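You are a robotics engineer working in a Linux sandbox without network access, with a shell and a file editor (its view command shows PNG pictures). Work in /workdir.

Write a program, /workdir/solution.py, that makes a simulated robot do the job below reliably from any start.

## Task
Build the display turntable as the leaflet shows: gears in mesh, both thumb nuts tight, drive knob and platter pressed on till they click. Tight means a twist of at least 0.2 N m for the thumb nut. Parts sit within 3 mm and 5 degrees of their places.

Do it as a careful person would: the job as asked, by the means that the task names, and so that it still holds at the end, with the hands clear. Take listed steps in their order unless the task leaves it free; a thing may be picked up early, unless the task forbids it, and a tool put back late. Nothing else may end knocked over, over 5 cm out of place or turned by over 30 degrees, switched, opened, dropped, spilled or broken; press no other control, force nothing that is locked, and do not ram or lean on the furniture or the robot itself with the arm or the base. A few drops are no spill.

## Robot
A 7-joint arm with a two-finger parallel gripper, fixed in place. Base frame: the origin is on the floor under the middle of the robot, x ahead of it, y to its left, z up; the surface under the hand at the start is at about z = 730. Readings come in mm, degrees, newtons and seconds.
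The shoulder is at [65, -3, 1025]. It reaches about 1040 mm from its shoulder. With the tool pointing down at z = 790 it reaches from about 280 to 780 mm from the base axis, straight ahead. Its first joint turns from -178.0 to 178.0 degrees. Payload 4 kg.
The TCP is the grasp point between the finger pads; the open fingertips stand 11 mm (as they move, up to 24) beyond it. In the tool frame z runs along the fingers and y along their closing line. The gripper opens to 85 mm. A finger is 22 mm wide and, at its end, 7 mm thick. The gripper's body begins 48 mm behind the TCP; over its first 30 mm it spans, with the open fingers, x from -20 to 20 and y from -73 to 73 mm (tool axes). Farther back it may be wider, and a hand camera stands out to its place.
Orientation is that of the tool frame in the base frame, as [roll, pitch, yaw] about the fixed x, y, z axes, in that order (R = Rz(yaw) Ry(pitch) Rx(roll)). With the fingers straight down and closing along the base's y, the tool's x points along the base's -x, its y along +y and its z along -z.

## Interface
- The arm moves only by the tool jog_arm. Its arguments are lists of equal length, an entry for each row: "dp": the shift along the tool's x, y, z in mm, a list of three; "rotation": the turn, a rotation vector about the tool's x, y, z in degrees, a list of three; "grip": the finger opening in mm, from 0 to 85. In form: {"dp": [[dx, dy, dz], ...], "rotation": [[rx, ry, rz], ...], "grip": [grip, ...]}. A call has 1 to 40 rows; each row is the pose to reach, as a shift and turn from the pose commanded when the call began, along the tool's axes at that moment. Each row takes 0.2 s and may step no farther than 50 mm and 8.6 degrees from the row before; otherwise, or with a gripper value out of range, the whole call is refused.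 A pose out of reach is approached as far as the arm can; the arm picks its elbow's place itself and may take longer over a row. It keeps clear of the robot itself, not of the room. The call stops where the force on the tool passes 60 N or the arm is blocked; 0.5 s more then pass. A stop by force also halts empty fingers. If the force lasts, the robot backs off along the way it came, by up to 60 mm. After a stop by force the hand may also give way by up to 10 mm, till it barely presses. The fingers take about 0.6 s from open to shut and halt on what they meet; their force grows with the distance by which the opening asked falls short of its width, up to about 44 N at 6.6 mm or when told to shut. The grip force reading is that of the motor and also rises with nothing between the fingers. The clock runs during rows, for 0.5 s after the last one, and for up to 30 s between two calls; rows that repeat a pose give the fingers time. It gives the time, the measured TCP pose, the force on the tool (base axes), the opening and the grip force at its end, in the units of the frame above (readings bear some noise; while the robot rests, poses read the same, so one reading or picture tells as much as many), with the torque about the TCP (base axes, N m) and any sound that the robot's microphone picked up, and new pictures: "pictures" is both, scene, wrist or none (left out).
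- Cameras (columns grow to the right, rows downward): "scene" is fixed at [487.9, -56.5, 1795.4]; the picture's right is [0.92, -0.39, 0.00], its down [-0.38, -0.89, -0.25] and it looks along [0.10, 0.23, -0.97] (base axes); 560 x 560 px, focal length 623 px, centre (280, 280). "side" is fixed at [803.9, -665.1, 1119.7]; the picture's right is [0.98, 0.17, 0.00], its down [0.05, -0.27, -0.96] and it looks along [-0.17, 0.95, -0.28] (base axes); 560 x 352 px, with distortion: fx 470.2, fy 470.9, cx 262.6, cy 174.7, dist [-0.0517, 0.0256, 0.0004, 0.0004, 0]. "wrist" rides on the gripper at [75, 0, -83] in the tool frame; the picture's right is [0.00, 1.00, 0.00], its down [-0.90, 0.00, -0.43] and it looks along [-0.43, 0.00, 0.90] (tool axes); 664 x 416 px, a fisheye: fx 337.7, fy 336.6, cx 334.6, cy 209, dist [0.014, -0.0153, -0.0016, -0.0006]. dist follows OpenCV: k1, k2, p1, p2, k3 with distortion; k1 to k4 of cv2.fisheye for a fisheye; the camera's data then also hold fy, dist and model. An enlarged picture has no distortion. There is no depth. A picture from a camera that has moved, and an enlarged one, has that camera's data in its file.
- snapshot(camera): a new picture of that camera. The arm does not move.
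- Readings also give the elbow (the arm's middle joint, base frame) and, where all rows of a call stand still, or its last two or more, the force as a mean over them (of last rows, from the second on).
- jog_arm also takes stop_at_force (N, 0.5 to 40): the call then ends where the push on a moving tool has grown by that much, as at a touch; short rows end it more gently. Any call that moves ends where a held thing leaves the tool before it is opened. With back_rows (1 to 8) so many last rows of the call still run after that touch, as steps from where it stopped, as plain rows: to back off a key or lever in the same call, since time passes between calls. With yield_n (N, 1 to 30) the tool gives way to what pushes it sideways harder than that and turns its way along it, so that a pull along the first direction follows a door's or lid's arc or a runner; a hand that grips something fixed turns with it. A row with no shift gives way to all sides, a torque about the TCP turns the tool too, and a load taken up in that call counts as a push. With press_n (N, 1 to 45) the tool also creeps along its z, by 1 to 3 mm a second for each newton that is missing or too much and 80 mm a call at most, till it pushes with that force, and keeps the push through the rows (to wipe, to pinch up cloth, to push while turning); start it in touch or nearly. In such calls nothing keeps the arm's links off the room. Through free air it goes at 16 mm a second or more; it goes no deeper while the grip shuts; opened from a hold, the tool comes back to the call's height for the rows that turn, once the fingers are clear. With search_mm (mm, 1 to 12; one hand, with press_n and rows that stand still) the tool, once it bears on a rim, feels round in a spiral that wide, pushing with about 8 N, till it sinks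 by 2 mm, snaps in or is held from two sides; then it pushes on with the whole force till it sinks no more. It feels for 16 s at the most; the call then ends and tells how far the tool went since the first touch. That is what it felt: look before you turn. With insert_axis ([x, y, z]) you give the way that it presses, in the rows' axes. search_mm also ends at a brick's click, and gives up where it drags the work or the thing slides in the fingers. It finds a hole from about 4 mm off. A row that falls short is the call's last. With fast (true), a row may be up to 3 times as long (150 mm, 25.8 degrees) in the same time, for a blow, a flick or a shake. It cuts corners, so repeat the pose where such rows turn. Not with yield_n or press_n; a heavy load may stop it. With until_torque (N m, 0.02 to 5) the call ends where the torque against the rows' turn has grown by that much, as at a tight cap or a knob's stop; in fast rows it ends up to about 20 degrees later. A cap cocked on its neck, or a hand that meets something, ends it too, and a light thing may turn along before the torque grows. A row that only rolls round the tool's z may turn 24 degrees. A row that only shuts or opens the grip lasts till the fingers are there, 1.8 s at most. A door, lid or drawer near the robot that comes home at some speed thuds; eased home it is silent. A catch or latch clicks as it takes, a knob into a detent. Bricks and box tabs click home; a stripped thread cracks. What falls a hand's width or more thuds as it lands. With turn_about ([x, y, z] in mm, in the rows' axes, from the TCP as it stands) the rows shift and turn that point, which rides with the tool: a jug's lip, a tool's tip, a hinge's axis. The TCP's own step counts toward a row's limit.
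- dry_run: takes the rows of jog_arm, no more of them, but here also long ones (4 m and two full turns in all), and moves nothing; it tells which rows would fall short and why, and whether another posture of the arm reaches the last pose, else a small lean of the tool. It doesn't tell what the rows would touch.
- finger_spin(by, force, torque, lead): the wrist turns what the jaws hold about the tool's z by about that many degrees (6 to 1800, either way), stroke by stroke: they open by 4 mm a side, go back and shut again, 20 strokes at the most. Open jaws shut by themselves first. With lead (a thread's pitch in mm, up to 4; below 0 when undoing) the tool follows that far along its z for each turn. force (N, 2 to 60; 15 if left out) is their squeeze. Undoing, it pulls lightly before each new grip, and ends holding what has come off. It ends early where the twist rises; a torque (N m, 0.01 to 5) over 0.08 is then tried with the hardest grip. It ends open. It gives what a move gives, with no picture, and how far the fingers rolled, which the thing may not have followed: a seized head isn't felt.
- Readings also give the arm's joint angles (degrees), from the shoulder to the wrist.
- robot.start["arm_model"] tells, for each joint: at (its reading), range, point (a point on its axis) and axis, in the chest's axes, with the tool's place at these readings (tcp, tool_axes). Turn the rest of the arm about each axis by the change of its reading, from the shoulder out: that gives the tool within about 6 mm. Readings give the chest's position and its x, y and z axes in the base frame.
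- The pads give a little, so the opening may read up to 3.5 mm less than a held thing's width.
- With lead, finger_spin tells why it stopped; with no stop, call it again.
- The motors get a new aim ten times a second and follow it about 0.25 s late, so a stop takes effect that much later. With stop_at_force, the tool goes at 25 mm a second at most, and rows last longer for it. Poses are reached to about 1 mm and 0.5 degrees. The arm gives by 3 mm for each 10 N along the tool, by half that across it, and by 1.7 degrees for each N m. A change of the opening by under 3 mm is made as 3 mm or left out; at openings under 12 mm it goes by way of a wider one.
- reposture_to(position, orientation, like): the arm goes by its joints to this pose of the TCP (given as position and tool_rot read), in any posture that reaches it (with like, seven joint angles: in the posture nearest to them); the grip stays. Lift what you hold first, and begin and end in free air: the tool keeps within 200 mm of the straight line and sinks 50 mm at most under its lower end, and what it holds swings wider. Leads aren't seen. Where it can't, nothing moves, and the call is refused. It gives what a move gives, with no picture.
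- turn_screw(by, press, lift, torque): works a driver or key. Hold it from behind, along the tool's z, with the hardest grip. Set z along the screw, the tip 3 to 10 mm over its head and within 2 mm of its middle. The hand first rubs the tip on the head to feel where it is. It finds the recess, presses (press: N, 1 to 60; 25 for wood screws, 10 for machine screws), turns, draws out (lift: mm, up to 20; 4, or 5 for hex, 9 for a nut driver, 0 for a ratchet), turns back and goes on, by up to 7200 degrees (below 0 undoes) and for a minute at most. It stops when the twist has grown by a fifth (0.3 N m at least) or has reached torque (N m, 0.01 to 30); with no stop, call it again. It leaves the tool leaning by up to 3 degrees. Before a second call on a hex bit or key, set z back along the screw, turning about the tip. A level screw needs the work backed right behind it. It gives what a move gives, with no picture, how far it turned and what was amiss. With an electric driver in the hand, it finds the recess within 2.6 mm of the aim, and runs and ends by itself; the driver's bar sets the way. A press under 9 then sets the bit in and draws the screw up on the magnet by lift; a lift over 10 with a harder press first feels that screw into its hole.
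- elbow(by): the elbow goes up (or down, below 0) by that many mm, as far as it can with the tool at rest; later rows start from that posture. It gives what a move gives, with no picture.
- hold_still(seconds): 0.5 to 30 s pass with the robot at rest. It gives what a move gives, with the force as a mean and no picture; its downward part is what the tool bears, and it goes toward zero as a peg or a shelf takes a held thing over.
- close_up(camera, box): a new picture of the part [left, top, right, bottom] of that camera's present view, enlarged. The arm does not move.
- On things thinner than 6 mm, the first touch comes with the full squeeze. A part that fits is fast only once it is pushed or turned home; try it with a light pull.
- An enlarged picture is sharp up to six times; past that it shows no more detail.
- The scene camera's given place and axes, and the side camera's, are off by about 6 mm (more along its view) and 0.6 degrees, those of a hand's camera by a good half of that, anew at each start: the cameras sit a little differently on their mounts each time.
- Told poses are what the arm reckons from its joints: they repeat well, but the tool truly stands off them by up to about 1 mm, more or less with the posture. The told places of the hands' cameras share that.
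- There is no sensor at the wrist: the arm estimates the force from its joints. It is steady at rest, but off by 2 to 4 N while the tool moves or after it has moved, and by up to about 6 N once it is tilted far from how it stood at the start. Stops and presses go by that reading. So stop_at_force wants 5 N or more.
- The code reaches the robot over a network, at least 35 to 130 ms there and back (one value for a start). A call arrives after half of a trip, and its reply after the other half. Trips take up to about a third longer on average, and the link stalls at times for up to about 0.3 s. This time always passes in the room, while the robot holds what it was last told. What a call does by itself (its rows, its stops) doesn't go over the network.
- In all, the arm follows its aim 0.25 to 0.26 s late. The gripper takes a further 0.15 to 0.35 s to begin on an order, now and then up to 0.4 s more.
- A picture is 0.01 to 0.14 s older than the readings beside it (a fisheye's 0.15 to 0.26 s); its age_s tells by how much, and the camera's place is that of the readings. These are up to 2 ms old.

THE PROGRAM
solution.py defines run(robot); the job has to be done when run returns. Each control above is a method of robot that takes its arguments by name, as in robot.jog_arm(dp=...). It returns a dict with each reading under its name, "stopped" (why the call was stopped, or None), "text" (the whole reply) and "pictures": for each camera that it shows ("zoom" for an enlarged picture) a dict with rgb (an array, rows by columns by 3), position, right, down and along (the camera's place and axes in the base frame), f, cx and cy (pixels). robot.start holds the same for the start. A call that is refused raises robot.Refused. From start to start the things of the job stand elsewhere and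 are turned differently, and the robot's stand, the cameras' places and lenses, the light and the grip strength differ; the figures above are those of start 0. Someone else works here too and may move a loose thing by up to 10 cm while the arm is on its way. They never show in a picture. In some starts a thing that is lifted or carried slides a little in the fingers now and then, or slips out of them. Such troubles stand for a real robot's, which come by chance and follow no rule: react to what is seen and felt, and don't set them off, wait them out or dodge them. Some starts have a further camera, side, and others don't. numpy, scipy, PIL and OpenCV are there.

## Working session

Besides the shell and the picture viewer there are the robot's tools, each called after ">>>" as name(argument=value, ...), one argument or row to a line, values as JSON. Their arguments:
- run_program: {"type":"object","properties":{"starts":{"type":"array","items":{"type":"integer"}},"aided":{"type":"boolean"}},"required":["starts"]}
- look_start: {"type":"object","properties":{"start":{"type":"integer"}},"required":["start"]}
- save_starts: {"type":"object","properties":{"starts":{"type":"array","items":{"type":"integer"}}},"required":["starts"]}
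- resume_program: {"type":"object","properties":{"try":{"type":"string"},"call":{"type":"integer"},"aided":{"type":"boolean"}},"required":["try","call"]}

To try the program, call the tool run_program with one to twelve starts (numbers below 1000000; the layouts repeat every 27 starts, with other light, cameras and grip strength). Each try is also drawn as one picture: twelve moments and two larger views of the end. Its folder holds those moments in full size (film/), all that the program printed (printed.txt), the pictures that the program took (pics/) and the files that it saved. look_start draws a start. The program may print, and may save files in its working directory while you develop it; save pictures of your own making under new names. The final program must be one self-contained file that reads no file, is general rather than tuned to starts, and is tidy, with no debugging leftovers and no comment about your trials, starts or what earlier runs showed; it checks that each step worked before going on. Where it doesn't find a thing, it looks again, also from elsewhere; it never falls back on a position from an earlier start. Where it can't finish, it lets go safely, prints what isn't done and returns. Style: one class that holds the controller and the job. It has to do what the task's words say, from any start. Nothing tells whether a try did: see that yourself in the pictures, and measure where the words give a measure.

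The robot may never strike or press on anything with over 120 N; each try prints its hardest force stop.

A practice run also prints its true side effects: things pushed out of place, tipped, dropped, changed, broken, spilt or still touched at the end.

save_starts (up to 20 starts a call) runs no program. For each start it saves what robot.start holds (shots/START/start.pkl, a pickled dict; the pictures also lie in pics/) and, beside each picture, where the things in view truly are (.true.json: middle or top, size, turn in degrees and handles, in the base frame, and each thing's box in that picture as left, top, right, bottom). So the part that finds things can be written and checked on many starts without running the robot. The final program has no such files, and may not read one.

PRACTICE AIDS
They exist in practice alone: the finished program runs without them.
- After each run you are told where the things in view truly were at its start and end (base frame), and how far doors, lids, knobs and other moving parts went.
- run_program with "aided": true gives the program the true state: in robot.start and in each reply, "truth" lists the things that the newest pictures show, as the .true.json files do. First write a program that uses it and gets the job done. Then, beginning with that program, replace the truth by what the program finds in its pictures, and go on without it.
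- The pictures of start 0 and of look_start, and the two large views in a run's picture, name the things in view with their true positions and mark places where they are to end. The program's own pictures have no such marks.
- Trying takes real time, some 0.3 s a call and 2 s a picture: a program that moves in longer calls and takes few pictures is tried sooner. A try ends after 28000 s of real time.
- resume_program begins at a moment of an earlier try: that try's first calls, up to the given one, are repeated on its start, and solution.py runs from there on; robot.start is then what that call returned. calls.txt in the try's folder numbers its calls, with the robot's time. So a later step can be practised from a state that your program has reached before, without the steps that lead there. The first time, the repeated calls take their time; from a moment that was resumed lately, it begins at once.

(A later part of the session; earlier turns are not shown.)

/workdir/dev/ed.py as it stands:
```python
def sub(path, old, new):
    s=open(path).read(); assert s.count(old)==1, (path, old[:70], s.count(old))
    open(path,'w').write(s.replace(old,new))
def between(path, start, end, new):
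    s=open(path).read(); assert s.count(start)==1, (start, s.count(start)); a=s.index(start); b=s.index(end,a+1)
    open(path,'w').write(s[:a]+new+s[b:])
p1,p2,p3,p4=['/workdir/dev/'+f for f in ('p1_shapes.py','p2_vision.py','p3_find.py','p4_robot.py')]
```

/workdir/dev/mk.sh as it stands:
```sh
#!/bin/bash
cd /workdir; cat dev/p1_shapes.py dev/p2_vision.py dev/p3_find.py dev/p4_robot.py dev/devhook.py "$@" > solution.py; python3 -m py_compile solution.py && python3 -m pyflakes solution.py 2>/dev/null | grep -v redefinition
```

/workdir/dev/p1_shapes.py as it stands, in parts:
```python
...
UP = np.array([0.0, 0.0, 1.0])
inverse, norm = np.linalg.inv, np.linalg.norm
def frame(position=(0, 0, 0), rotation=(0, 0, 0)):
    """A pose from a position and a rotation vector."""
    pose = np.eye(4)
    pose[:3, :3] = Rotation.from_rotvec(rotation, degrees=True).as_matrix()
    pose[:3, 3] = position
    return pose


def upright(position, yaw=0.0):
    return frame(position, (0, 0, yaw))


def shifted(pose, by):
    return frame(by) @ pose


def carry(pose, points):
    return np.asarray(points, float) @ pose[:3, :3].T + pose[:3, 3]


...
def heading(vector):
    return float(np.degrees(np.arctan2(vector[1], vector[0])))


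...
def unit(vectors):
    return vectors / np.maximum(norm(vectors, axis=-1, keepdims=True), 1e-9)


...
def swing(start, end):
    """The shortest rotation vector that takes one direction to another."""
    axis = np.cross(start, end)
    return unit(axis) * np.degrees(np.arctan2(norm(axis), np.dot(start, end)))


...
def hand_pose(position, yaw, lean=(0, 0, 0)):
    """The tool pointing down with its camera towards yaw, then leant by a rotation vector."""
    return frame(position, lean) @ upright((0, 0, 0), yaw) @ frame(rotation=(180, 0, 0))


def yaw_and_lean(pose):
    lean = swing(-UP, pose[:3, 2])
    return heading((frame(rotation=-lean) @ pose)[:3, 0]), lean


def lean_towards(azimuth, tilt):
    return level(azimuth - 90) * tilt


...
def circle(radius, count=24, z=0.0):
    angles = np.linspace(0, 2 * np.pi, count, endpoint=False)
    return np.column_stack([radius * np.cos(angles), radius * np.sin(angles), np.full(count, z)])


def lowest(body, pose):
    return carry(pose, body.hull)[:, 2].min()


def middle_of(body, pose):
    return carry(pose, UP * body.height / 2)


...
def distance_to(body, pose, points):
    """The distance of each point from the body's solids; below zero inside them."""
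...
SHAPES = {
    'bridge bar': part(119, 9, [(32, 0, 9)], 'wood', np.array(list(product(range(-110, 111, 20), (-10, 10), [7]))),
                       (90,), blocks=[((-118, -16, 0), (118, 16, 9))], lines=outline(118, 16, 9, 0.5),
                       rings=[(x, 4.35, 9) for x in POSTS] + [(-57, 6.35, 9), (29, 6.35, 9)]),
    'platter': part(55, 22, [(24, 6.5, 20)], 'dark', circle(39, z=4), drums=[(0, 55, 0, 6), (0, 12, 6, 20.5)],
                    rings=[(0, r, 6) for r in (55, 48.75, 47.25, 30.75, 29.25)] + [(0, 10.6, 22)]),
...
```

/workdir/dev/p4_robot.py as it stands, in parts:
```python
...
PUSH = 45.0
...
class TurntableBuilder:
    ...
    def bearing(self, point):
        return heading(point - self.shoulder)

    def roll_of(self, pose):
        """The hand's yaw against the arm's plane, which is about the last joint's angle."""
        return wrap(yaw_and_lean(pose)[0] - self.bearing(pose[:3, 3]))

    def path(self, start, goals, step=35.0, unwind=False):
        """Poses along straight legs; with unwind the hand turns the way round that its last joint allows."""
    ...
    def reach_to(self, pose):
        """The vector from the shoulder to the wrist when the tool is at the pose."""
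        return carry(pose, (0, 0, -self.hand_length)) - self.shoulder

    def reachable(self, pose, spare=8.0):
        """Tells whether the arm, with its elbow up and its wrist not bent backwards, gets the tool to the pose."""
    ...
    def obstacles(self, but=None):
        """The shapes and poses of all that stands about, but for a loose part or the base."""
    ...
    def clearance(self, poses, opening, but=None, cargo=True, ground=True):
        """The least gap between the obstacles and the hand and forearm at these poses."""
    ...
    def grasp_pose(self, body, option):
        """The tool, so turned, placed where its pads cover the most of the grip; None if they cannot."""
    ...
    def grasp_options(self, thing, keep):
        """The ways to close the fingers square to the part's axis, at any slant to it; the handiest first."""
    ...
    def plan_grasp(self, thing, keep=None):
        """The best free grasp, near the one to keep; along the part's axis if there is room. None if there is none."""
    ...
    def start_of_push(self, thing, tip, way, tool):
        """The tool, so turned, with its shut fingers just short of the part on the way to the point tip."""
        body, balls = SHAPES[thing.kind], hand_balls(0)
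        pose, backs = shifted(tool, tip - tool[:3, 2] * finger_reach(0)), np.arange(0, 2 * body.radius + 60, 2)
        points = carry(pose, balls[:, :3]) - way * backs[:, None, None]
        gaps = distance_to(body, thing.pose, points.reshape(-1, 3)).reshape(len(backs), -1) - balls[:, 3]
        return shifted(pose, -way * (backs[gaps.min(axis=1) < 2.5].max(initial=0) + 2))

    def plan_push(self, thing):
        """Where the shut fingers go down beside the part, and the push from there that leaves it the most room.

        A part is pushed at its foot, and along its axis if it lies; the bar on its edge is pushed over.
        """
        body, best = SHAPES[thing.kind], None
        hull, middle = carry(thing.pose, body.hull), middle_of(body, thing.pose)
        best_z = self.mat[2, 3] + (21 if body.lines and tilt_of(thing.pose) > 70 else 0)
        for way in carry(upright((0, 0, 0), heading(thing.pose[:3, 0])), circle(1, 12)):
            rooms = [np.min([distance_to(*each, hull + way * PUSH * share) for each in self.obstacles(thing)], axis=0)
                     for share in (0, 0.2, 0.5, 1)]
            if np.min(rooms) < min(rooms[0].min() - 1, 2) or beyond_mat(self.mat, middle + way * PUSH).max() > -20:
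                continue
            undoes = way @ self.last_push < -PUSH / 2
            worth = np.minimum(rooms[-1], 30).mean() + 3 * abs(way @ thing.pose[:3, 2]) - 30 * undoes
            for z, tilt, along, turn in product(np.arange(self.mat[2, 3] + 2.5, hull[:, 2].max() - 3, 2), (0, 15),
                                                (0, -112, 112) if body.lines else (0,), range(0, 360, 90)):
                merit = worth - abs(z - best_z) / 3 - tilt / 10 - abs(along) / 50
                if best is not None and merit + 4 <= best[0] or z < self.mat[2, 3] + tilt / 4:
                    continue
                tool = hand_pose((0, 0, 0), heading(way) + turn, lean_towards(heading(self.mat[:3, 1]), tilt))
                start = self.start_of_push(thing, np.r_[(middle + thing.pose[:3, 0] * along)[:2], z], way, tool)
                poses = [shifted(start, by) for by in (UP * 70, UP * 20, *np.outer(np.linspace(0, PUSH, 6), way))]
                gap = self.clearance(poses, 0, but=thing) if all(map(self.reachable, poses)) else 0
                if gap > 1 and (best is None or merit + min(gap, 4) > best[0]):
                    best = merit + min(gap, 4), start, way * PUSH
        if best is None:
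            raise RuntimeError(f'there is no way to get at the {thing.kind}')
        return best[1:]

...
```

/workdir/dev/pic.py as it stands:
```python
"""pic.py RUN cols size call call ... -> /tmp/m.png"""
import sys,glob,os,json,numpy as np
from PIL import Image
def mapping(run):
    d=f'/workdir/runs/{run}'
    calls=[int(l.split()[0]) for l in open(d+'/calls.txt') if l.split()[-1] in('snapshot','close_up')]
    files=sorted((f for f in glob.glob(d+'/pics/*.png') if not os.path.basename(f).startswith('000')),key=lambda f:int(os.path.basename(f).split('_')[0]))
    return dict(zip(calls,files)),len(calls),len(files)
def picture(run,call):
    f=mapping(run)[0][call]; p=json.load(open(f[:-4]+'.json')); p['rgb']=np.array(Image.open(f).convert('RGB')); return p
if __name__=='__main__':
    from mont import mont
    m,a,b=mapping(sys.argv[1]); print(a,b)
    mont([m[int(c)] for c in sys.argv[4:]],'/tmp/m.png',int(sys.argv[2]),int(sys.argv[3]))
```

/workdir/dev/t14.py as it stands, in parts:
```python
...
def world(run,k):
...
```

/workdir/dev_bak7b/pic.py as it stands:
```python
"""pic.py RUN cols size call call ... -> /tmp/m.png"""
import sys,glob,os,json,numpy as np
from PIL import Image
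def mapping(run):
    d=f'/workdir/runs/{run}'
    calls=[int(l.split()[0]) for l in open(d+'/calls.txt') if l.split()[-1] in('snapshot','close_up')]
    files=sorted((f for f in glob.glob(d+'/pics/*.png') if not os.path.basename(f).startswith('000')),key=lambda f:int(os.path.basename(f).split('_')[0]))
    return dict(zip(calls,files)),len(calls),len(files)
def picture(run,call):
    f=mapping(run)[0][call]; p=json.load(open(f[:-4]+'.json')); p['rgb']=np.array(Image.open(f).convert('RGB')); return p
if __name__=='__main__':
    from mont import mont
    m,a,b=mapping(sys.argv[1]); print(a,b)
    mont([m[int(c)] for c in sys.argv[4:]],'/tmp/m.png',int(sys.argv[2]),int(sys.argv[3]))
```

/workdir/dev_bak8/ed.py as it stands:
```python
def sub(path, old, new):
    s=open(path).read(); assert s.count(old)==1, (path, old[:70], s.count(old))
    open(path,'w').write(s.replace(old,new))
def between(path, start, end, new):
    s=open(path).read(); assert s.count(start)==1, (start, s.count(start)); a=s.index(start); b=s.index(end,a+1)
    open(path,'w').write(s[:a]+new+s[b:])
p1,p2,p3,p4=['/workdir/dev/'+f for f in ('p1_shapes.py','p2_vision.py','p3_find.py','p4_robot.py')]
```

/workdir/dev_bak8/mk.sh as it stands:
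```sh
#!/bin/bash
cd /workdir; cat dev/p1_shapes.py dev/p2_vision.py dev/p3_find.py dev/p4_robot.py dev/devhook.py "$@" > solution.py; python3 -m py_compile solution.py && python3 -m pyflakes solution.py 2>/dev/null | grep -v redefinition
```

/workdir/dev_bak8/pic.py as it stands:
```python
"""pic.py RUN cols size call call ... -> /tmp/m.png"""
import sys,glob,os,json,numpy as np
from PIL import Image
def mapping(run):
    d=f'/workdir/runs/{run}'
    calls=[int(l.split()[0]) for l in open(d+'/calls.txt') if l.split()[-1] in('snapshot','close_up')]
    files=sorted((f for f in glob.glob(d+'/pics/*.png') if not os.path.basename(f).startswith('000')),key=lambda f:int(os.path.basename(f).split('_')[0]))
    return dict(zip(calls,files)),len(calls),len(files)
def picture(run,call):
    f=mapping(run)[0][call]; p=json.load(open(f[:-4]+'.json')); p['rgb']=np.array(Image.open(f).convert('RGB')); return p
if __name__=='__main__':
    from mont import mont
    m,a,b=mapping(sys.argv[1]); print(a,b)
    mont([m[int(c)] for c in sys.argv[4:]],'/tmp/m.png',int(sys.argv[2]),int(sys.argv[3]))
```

View /workdir/runs/047_start100/film.png

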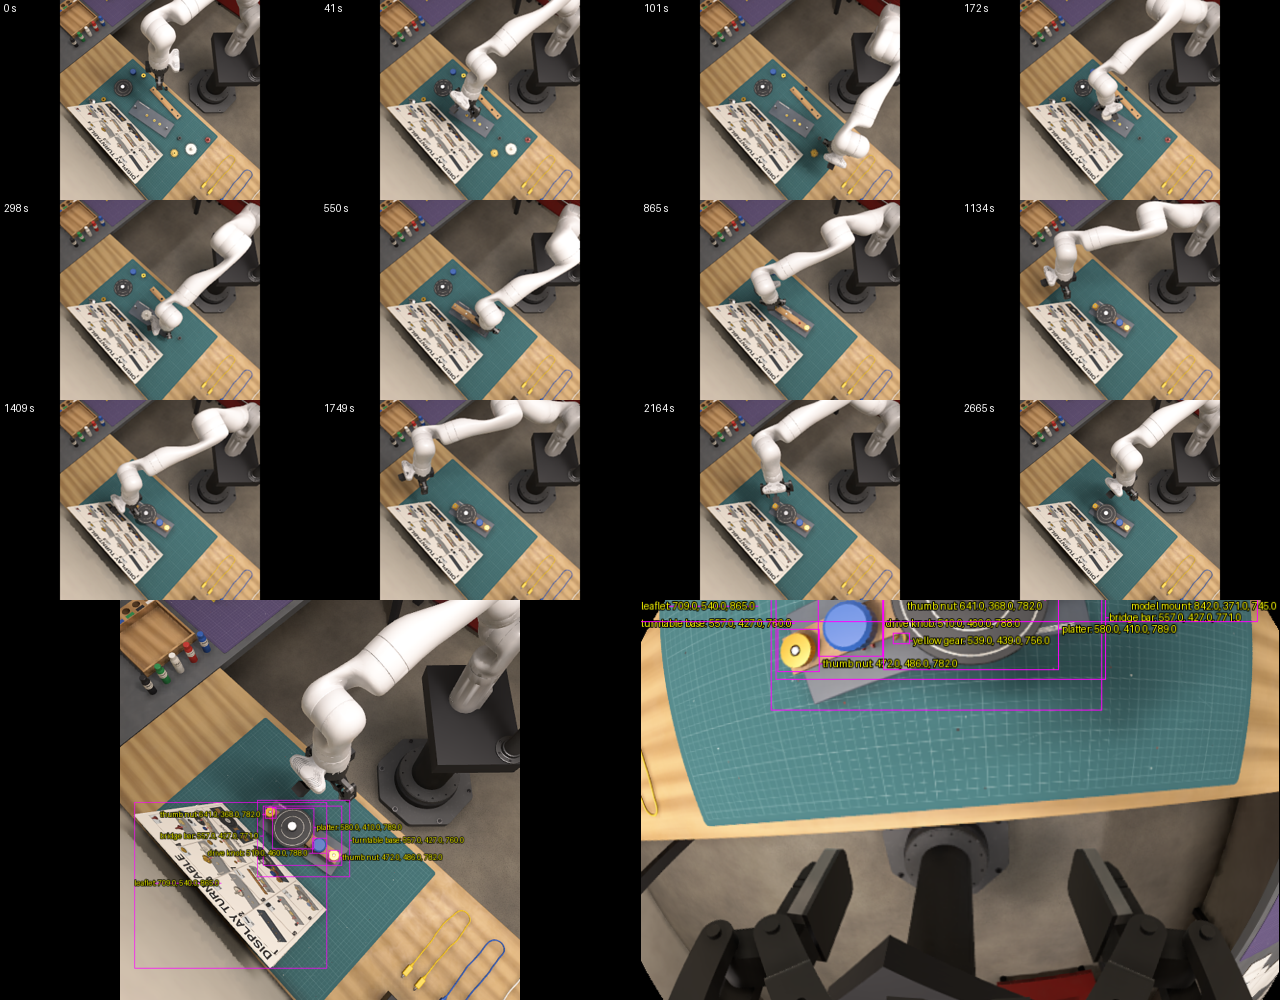

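```bash
cd /workdir; cat > dev/t26.py <<'E'
from t14 import *
b=world('047_start100',10)
z=unit(np.array([843-857.78,370-340.91,746-751.5])); 
pose=frame((857.78,340.91,751.4),swing(UP,z))
print('in leaflet frame', carry(inverse(b.leaflet),[pose[:3,3],carry(pose,UP*66)]).round(), 'bearing',b.bearing(pose[:3,3]), heading(b.mat[:3,1]))
t=SimpleNamespace(kind='model mount',pose=pose); b.loose=[t]; body=SHAPES[t.kind]
print('gap to obstacles',[round(distance_to(*o,carry(pose,body.hull)).min(),1) for o in b.obstacles(t)])
R=[]
for o in b.grasp_options(t,None):
    g=b.grasp_pose(body,o)
    if g is None: continue
    yaw,lean=yaw_and_lean(g)
    near = shifted(g, -32*g[:3,2]); above = hand_pose(g[:3, 3] + UP * (80 - norm(lean) / 3) - g[:3, 2] * norm(lean) * 0.7, yaw, unit(lean) * min(norm(lean), 55))
    sp=b.arm_length-norm(b.reach_to(g))
    gaps=[b.clearance([p],o.grip[0]+9,but=t) for p in (g,near,above)]
    R.append((min(min(gaps),sp-8),o.grip[0],o.slant,round(b.roll_of(g)),round(norm(lean)),round(heading(g[:3,2])),round(sp),b.reachable(g),b.reachable(above),np.round(gaps,1)))
for r in sorted(R,key=lambda r:-r[0])[:14]: print(r)
E
cd dev; python3 t26.py; cd ..; python3 dev/pic.py 047_start100 2 600 347 354 >/dev/null
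```

```text
in leaflet frame [[246.  57.  19.]
 [184.  78.   8.]] bearing 23.138148565547954 45.0
gap to obstacles [np.float64(138.3), np.float64(4.9), np.float64(119.4)]
(np.float64(-12.718152443543318), 32, np.float64(-92.0), -85, 24, 10, -5, False, False, array([-11.3,  -4.5,   2.2]))
(np.float64(-13.283126067885178), 8, np.float64(100.0), 97, 30, 30, 33, np.True_, np.True_, array([-13.3, -11.6,  -6.6]))
(np.float64(-13.283126067885291), 8, np.float64(-100.0), -83, 30, 30, 33, np.True_, np.True_, array([-13.3, -11.6,  -6.6]))
(np.float64(-13.643311390673773), 8, np.float64(-108.0), -81, 30, 46, 25, np.True_, np.True_, array([-13.6, -12.1,  -4.5]))
(np.float64(-13.643311390673773), 8, np.float64(108.0), 99, 30, 46, 25, np.True_, np.True_, array([-13.6, -12.1,  -4.5]))
(np.float64(-13.67540964221024), 8, np.float64(-104.0), -82, 30, 38, 29, np.True_, np.True_, array([-13.7, -11. ,  -5.3]))
(np.float64(-13.675409642210298), 8, np.float64(104.0), 98, 30, 38, 29, np.True_, np.True_, array([-13.7, -11. ,  -5.3]))
(np.float64(-14.154622259180883), 32, np.float64(-96.0), -84, 23, 20, -6, False, False, array([-6.1,  0.5,  5.6]))
(np.float64(-14.154622259180883), 32, np.float64(96.0), 96, 23, 20, -6, False, False, array([-11. ,   0.5,   5.6]))
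(np.float64(-15.285764788813784), 32, np.float64(-88.0), -85, 25, 1, -5, False, False, array([-15.3,  -6.6,  -0.3]))
(np.float64(-16.82982186018545), 32, np.float64(92.0), 95, 24, 10, -5, False, False, array([-16.8,  -4.5,   2.2]))
(np.float64(-16.962002353192815), 32, np.float64(100.0), 97, 22, 30, -9, False, False, array([-5.3,  4.9,  9.8]))
(np.float64(-16.962002353193157), 32, np.float64(-100.0), -83, 22, 30, -9, False, False, array([-1.9,  4.9,  9.8]))
(np.float64(-17.46254260304897), 32, np.float64(-84.0), -86, 27, -7, -5, False, False, array([-17.5,  -8.4,  -0.9]))
```

View /tmp/m.png

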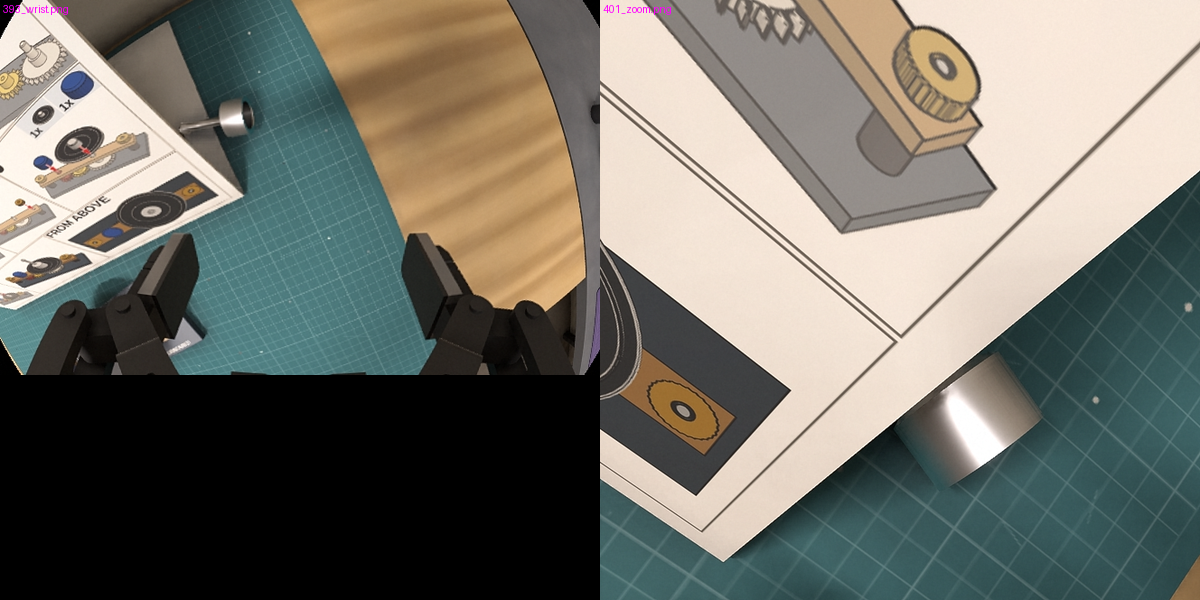

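```bash
cd /workdir; python3 - <<'E'
import sys; sys.path.insert(0,'dev')
from ed import *
between(p4, "            for z, tilt, along, turn in product(", "        if best is None:\n            raise RuntimeError(f'there is no way to get at", '''            for tilt, z, along, turn in product((0, 15, 30, 45), heights, (0, -112, 112) if body.lines else (0,),
                                                range(0, 360, 90)):
                merit = worth - abs(z - best_z) / 3 - tilt / 10 - abs(along) / 50
                if best is not None and merit + 4 <= best[0] or z < self.mat[2, 3] + min(tilt / 4, 8):
                    continue
                tool = hand_pose((0, 0, 0), heading(way) + turn, lean_towards(heading(self.mat[:3, 1]), tilt))
                start = self.start_of_push(thing, np.r_[(middle + thing.pose[:3, 0] * along)[:2], z], way, tool)
                poses = [shifted(start, by) for by in (UP * 70, UP * 20, *np.outer(np.linspace(0, PUSH, 6), way))]
                gap = self.clearance(poses, 0, but=thing) if all(map(self.reachable, poses)) else 0
                if gap > 1 and (best is None or merit + min(gap, 4) > best[0]):
                    best = merit + min(gap, 4), start, way * PUSH
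''')
sub(p4, """        best_z = self.mat[2, 3] + (21""", """        heights = np.arange(self.mat[2, 3] + 2.5, hull[:, 2].max() - 3, 2)
        best_z = self.mat[2, 3] + (21""")
E
dev/mk.sh; cat > dev/t27.py <<'E'
from t14 import *
b=world('047_start100',10)
z=unit(np.array([843-857.78,370-340.91,746-751.5])); 
pose=frame((857.78,340.91,751.4),swing(UP,z))
t=SimpleNamespace(kind='model mount',pose=pose); b.loose=[t]; body=SHAPES[t.kind]
t0=time.time()
try:
    s,p=b.plan_push(t); L=inverse(b.leaflet); print(carry(L@s,(0,0,24)).round(), (L[:3,:3]@p).round(), norm(yaw_and_lean(s)[1]), b.roll_of(s))
except RuntimeError as e: print(e)
print(time.time()-t0)
E
cd dev; python3 t27.py
```

```text
there is no way to get at the model mount
2.019397020339966
```

```bash
cd /workdir; cat >> dev/t27.py <<'E'
L=inverse(b.leaflet); hull, middle = carry(t.pose, body.hull), middle_of(body, t.pose)
for way in circle(1,24):
    rooms = [np.min([distance_to(*each, hull + way * PUSH * share) for each in b.obstacles(t)], axis=0) for share in (0, 0.2, 0.5, 1)]
    if np.min(rooms) < min(rooms[0].min() - 1, 2): continue
    R=[]
    for tgt in (10,33):
      for tilt,z,turn,az in product((15,30,45),(6,10,16,22),range(0,360,45),(-30,0,30)):
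        tool = hand_pose((0, 0, 0), heading(way) + turn, lean_towards(heading(b.mat[:3, 1])+az, tilt))
        start = b.start_of_push(t, np.r_[carry(t.pose,UP*tgt)[:2], b.mat[2,3]+z], way, tool)
        poses = [shifted(start, by) for by in (UP * 70, UP * 20, *np.outer(np.linspace(0, PUSH, 6), way))]
        if all(map(b.reachable, poses)): R.append((round(b.clearance(poses,0,but=t),1),tgt,tilt,z,turn,az))
    print((L[:3,:3]@way).round(2), [(float(r[0]),*r[1:]) for r in sorted(R)[::-1][:4]])
E
cd dev; python3 t27.py
```

```text
there is no way to get at the model mount
2.037897825241089
[0.71 0.7  0.  ] [(-3.2, 10, 45, 22, 315, 0), (-4.8, 10, 45, 16, 315, 0), (-5.0, 10, 45, 22, 270, 0), (-5.0, 10, 45, 22, 90, 0)]
[0.51 0.86 0.  ] [(-0.3, 10, 45, 22, 270, 0), (-0.3, 10, 45, 22, 90, 0), (-1.3, 10, 45, 22, 315, 0), (-1.8, 10, 45, 16, 270, 0)]
[0.27 0.96 0.  ] [(3.2, 10, 45, 22, 270, 0), (2.8, 10, 45, 16, 270, 0), (1.7, 10, 45, 10, 270, 0), (1.1, 10, 45, 6, 270, 0)]
[0.01 1.   0.  ] [(6.3, 10, 45, 22, 270, 0), (6.2, 10, 45, 16, 270, 0), (6.1, 10, 45, 10, 270, 0), (6.1, 10, 45, 6, 270, 0)]
[-0.01 -1.    0.  ] [(-13.1, 10, 45, 22, 135, 0), (-13.2, 10, 45, 16, 135, 0), (-13.8, 10, 45, 22, 180, 0), (-14.0, 33, 45, 22, 225, 0)]
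[ 0.25 -0.97  0.  ] [(-12.5, 33, 45, 16, 225, 0), (-12.5, 33, 45, 16, 45, 0), (-12.8, 10, 45, 22, 0, 0), (-13.0, 33, 45, 22, 180, 0)]
[ 0.49 -0.87  0.  ] [(-8.7, 10, 45, 22, 225, 0), (-8.7, 10, 45, 22, 45, 0), (-11.8, 33, 45, 16, 225, 0), (-11.8, 33, 45, 16, 45, 0)]
[ 0.7  -0.71  0.  ] [(-10.1, 10, 45, 22, 180, 0), (-10.1, 10, 45, 22, 0, 0), (-12.8, 33, 45, 16, 45, 0), (-13.4, 10, 45, 22, 135, 0)]
[ 0.86 -0.51  0.  ] [(-12.5, 33, 30, 22, 225, 0), (-12.5, 33, 30, 22, 45, 0), (-12.7, 10, 30, 22, 225, 0), (-12.7, 10, 30, 22, 45, 0)]
[ 0.96 -0.27  0.  ] [(-12.3, 10, 30, 22, 90, 0), (-13.4, 33, 30, 22, 315, -30), (-13.4, 10, 45, 22, 90, 0), (-13.5, 33, 30, 22, 90, 0)]
[ 1.   -0.01  0.  ] [(-9.6, 10, 45, 22, 315, 0), (-9.6, 10, 45, 22, 135, 0), (-10.2, 10, 45, 16, 0, 0), (-10.8, 10, 30, 16, 180, 0)]
[0.97 0.25 0.  ] [(-9.6, 10, 45, 22, 270, 0), (-9.6, 10, 45, 22, 90, 0), (-9.9, 10, 45, 22, 315, 0), (-9.9, 10, 45, 22, 135, 0)]
[0.87 0.49 0.  ] [(-6.4, 10, 45, 22, 315, 0), (-8.1, 10, 45, 22, 270, 0), (-8.1, 10, 45, 22, 90, 0), (-8.1, 10, 45, 16, 315, 0)]
```

```bash
cd /workdir; sed -i 's/z < self.mat\[2, 3\] + min(tilt \/ 4, 8)/z < self.mat[2, 3] + tilt \/ 4/' dev/p4_robot.py; dev/mk.sh; cat > dev/t28.py <<'E'
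from t14 import *
import collections
rng=np.random.default_rng(int(sys.argv[1])); C=collections.Counter()
runs=['045_start85','045_start72','045_start76','045_start70','045_start78','047_start100','046_start90','046_start87']
W={r:world(r,7) for r in runs}
t0=time.time()
while time.time()-t0<float(sys.argv[2]):
    r=runs[rng.integers(len(runs))]; b=W[r]; b.held=None; b.loose=[]
    kind=list(SHAPES)[2+rng.integers(7)]; body=SHAPES[kind]
    xy=np.array([rng.choice([-1,1])*rng.uniform(120,340), rng.uniform(-40,170)])
    tilt=rng.choice([0,*body.topples])
    pose=upright((0,0,0),rng.uniform(0,360))@frame(rotation=(tilt,0,0))
    pose=shifted(pose,carry(b.mat,(*xy,0))-middle_of(body,pose)*(1,1,0)-UP*lowest(body,pose))
    if min(distance_to(*o,carry(pose,body.hull)).min() for o in b.obstacles())<1: continue
    l=carry(inverse(b.leaflet),middle_of(body,pose))
    if l[1]>0 and abs(l[0])<215: continue
    t=SimpleNamespace(kind=kind,pose=pose); b.loose=[t]
    if b.plan_grasp(t) is not None: C['grasp']+=1; continue
    try:
        s,p=b.plan_push(t); k='push%d'%round(norm(yaw_and_lean(s)[1])); C[k]+=1
        if k in('push30','push45'): print(k,r[4:],kind,tilt,l[:2].round(),round(norm(pose[:3,3]-b.shoulder)),(inverse(b.leaflet)[:3,:3]@p)[:2].round())
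    except RuntimeError: C['none']+=1; print('none',r[4:],kind,tilt,l[:2].round(),round(norm(pose[:3,3]-b.shoulder)))
print(C)
E
cd dev; (python3 t28.py 1 300 > /tmp/a1.txt &  python3 t28.py 2 300 > /tmp/a2.txt; wait); cat /tmp/a1.txt /tmp/a2.txt | sort | cut -c1-100
```

```text
Counter({'grasp': 337, 'none': 20, 'push45': 9, 'push30': 5, 'push0': 1})
Counter({'grasp': 394, 'none': 24, 'push45': 7, 'push30': 5, 'push15': 2, 'push0': 1})
none start100 model mount 90 [218.  26.] 903
none start100 red gear 0 [220.  70.] 918
none start100 red gear 0 [220.  87.] 933
none start100 white gear 0 [219. 119.] 961
none start100 white gear 0 [240.  93.] 945
none start100 white gear 127 [218.  91.] 939
none start100 yellow gear 0 [221.  50.] 900
none start70 drive knob 90 [220.  51.] 869
none start70 red gear 0 [241.  94.] 929
none start70 thumb nut 90 [246.  86.] 914
none start70 white gear 127 [248. 113.] 944
none start70 yellow gear 0 [-223.   48.] 808
none start72 drive knob 90 [222.  37.] 910
none start72 drive knob 90 [273.  89.] 976
none start72 model mount 0 [222.  49.] 934
none start72 red gear 0 [247.  79.] 970
none start72 spacer 0 [226.  91.] 972
none start72 spacer 90 [-216.  116.] 907
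none start72 thumb nut 90 [257. 101.] 989
none start72 white gear 127 [-226.   73.] 885
none start76 drive knob 0 [-216.   34.] 836
none start76 drive knob 0 [-230.   53.] 858
none start76 model mount 103 [-346.   96.] 947
none start76 spacer 90 [-338.   96.] 944
none start76 thumb nut 90 [-234.  107.] 894
none start78 model mount 0 [246. 114.] 909
none start78 red gear 109 [219.  90.] 863
none start78 spacer 90 [337. 120.] 962
none start78 thumb nut 180 [238.  84.] 877
none start85 spacer 0 [-218.   92.] 766
none start85 spacer 90 [249. 124.] 715
none start87 drive knob 180 [-224.   51.] 803
none start87 drive knob 180 [243.  95.] 927
none start87 spacer 0 [237. 115.] 947
none start87 spacer 90 [-236.  121.] 883
none start87 spacer 90 [-247.  119.] 874
none start87 spacer 90 [232.  62.] 895
none start87 thumb nut 180 [245. 100.] 934
none start87 thumb nut 90 [241. 108.] 944
none start90 drive knob 180 [-230.   96.] 828
none start90 spacer 0 [221.  45.] 761
none start90 spacer 90 [-224.   33.] 784
none start90 thumb nut 180 [216.  66.] 774
none start90 white gear 0 [-220.   86.] 823
push30 start100 spacer 90 [-343.   85.] 918 [36. 27.]
push30 start100 thumb nut 90 [-283.   51.] 867 [-44.  -8.]
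push30 start72 drive knob 90 [-378.   67.] 896 [44. 11.]
push30 start72 spacer 90 [-385.   34.] 867 [45. -2.]
push30 start72 spacer 90 [193. -31.] 853 [ 43. -13.]
push30 start76 model mount 103 [-281.   63.] 882 [26. 37.]
push30 start76 spacer 90 [-267.   55.] 881 [40. 20.]
push30 start78 model mount 103 [232.  46.] 867 [20. 40.]
push30 start87 red gear 109 [249.  41.] 895 [ 2. 45.]
push30 start90 model mount 103 [-225.   32.] 800 [-31.  33.]
push45 start100 spacer 0 [238.  59.] 915 [ 0. 45.]
push45 start100 thumb nut 90 [306.  63.] 938 [-32.  32.]
push45 start70 white gear 127 [268.  93.] 924 [-29.  34.]
push45 start70 yellow gear 134 [242.  70.] 909 [ 6. 45.]
push45 start72 drive knob 180 [240.  48.] 935 [ 7. 44.]
push45 start72 red gear 0 [229.  25.] 916 [11. 44.]
push45 start72 red gear 0 [235.  58.] 947 [18. 41.]
push45 start72 yellow gear 134 [253.  42.] 936 [-32.  32.]
push45 start78 drive knob 90 [308. 111.] 935 [-45.  -3.]
push45 start78 model mount 103 [285. 100.] 906 [-36.  27.]
push45 start78 spacer 90 [277.  98.] 896 [-29. -34.]
push45 start78 white gear 127 [243.  94.] 871 [10. 44.]
push45 start78 yellow gear 134 [272. 100.] 899 [-44.  -7.]
push45 start78 yellow gear 134 [312. 102.] 920 [-45.  -3.]
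push45 start87 drive knob 90 [353.   2.] 907 [-30.  33.]
push45 start87 spacer 90 [263.  72.] 917 [-16.  42.]
```

```bash
cd /workdir; python3 - <<'E'
import sys; sys.path.insert(0,'dev')
from ed import *
sub(p4, """            for tilt, z, along, turn in product((0, 15, 30, 45), heights, (0, -112, 112) if body.lines else (0,),
""", """            for z, tilt, along, turn in product(heights, (0, 15), (0, -112, 112) if body.lines else (0,),
""")
E
dev/mk.sh; diff dev/p4_robot.py dev_bak8/p4_robot.py | head -120
```

```text
9,10d8
< DETOURS = ((0, 0, 0), (0, 0, 40), (60, 0, 0), (60, 0, 40), (120, 0, 20), (180, 0, 40), (120, 50, 0), (200, 70, 20),
<            (240, 0, 60))
158,160c156,158
<         """The poses of the freest way between two poses aloft; it may swing back, outwards and up at either end."""
<         best, (across, ahead) = None, self.mat[:3, :2].T
<         for back, out, up in DETOURS:
---
>         """The poses of the freest way between two poses aloft."""
>         best = None
>         for back, up in ((0, 0), (0, 40), (60, 0), (60, 40), (120, 20), (180, 40), (240, 60)):
162,164c160,161
<                 detour = [shifted(pose, UP * up + share * (
<                     across * out * np.sign(across @ (pose - self.mat)[:3, 3]) - ahead * back))
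<                     for pose, share in zip((start, end), shares)]
---
>                 detour = [shifted(pose, UP * up - self.mat[:3, 1] * back * share)
>                           for pose, share in zip((start, end), shares)]
167c164
<                 merit = min(self.clearance(poses, opening), 14) - 0.01 * (back + out + up)
---
>                 merit = min(self.clearance(poses, opening), 14) - 0.01 * (back + up)
180,181d176
<         if grip is not None and grip < self.reply['opening'] - 20:
<             self.set_grip(grip)
589d583
<         heights = np.arange(self.mat[2, 3] + 2.5, hull[:, 2].max() - 3, 2)
598,599c592,593
<             for z, tilt, along, turn in product(heights, (0, 15), (0, -112, 112) if body.lines else (0,),
<                                                 range(0, 360, 90)):
---
>             for z, tilt, along, turn in product(np.arange(self.mat[2, 3] + 2.5, hull[:, 2].max() - 3, 2), (0, 15),
>                                                 (0, -112, 112) if body.lines else (0,), range(0, 360, 90)):
747,749d740
<         """Sets what the hand holds, if anything, on the mat."""
<         if self.held is None:
<             return
763c754,755
<             self.put_down()
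---
>             if self.held is not None:
>                 self.put_down()
929a922
>         before = self.reply['torque'][2]
931c924
<         loaded = self.reply['torque'][2]
---
>         during = self.reply['torque'][2]
933c926
<         return loaded - self.reply['torque'][2]
---
>         return during - (before + self.reply['torque'][2]) / 2
979c972
<             except (RuntimeError, self.robot.Refused) as trouble:
---
>             except RuntimeError as trouble:
986c979,981
<         """Takes the hand clear of everything."""
---
>         """Puts down what the hand still holds and takes the hand clear of everything."""
>         if self.held is not None:
>             self.put_down()
1003c998
<         for stage in (self.assemble, self.put_down, self.withdraw):
---
>         for stage in (self.assemble, self.withdraw):
1006c1001
<             except (RuntimeError, LookupError, ValueError, self.robot.Refused) as trouble:
---
>             except (RuntimeError, LookupError, self.robot.Refused) as trouble:
```

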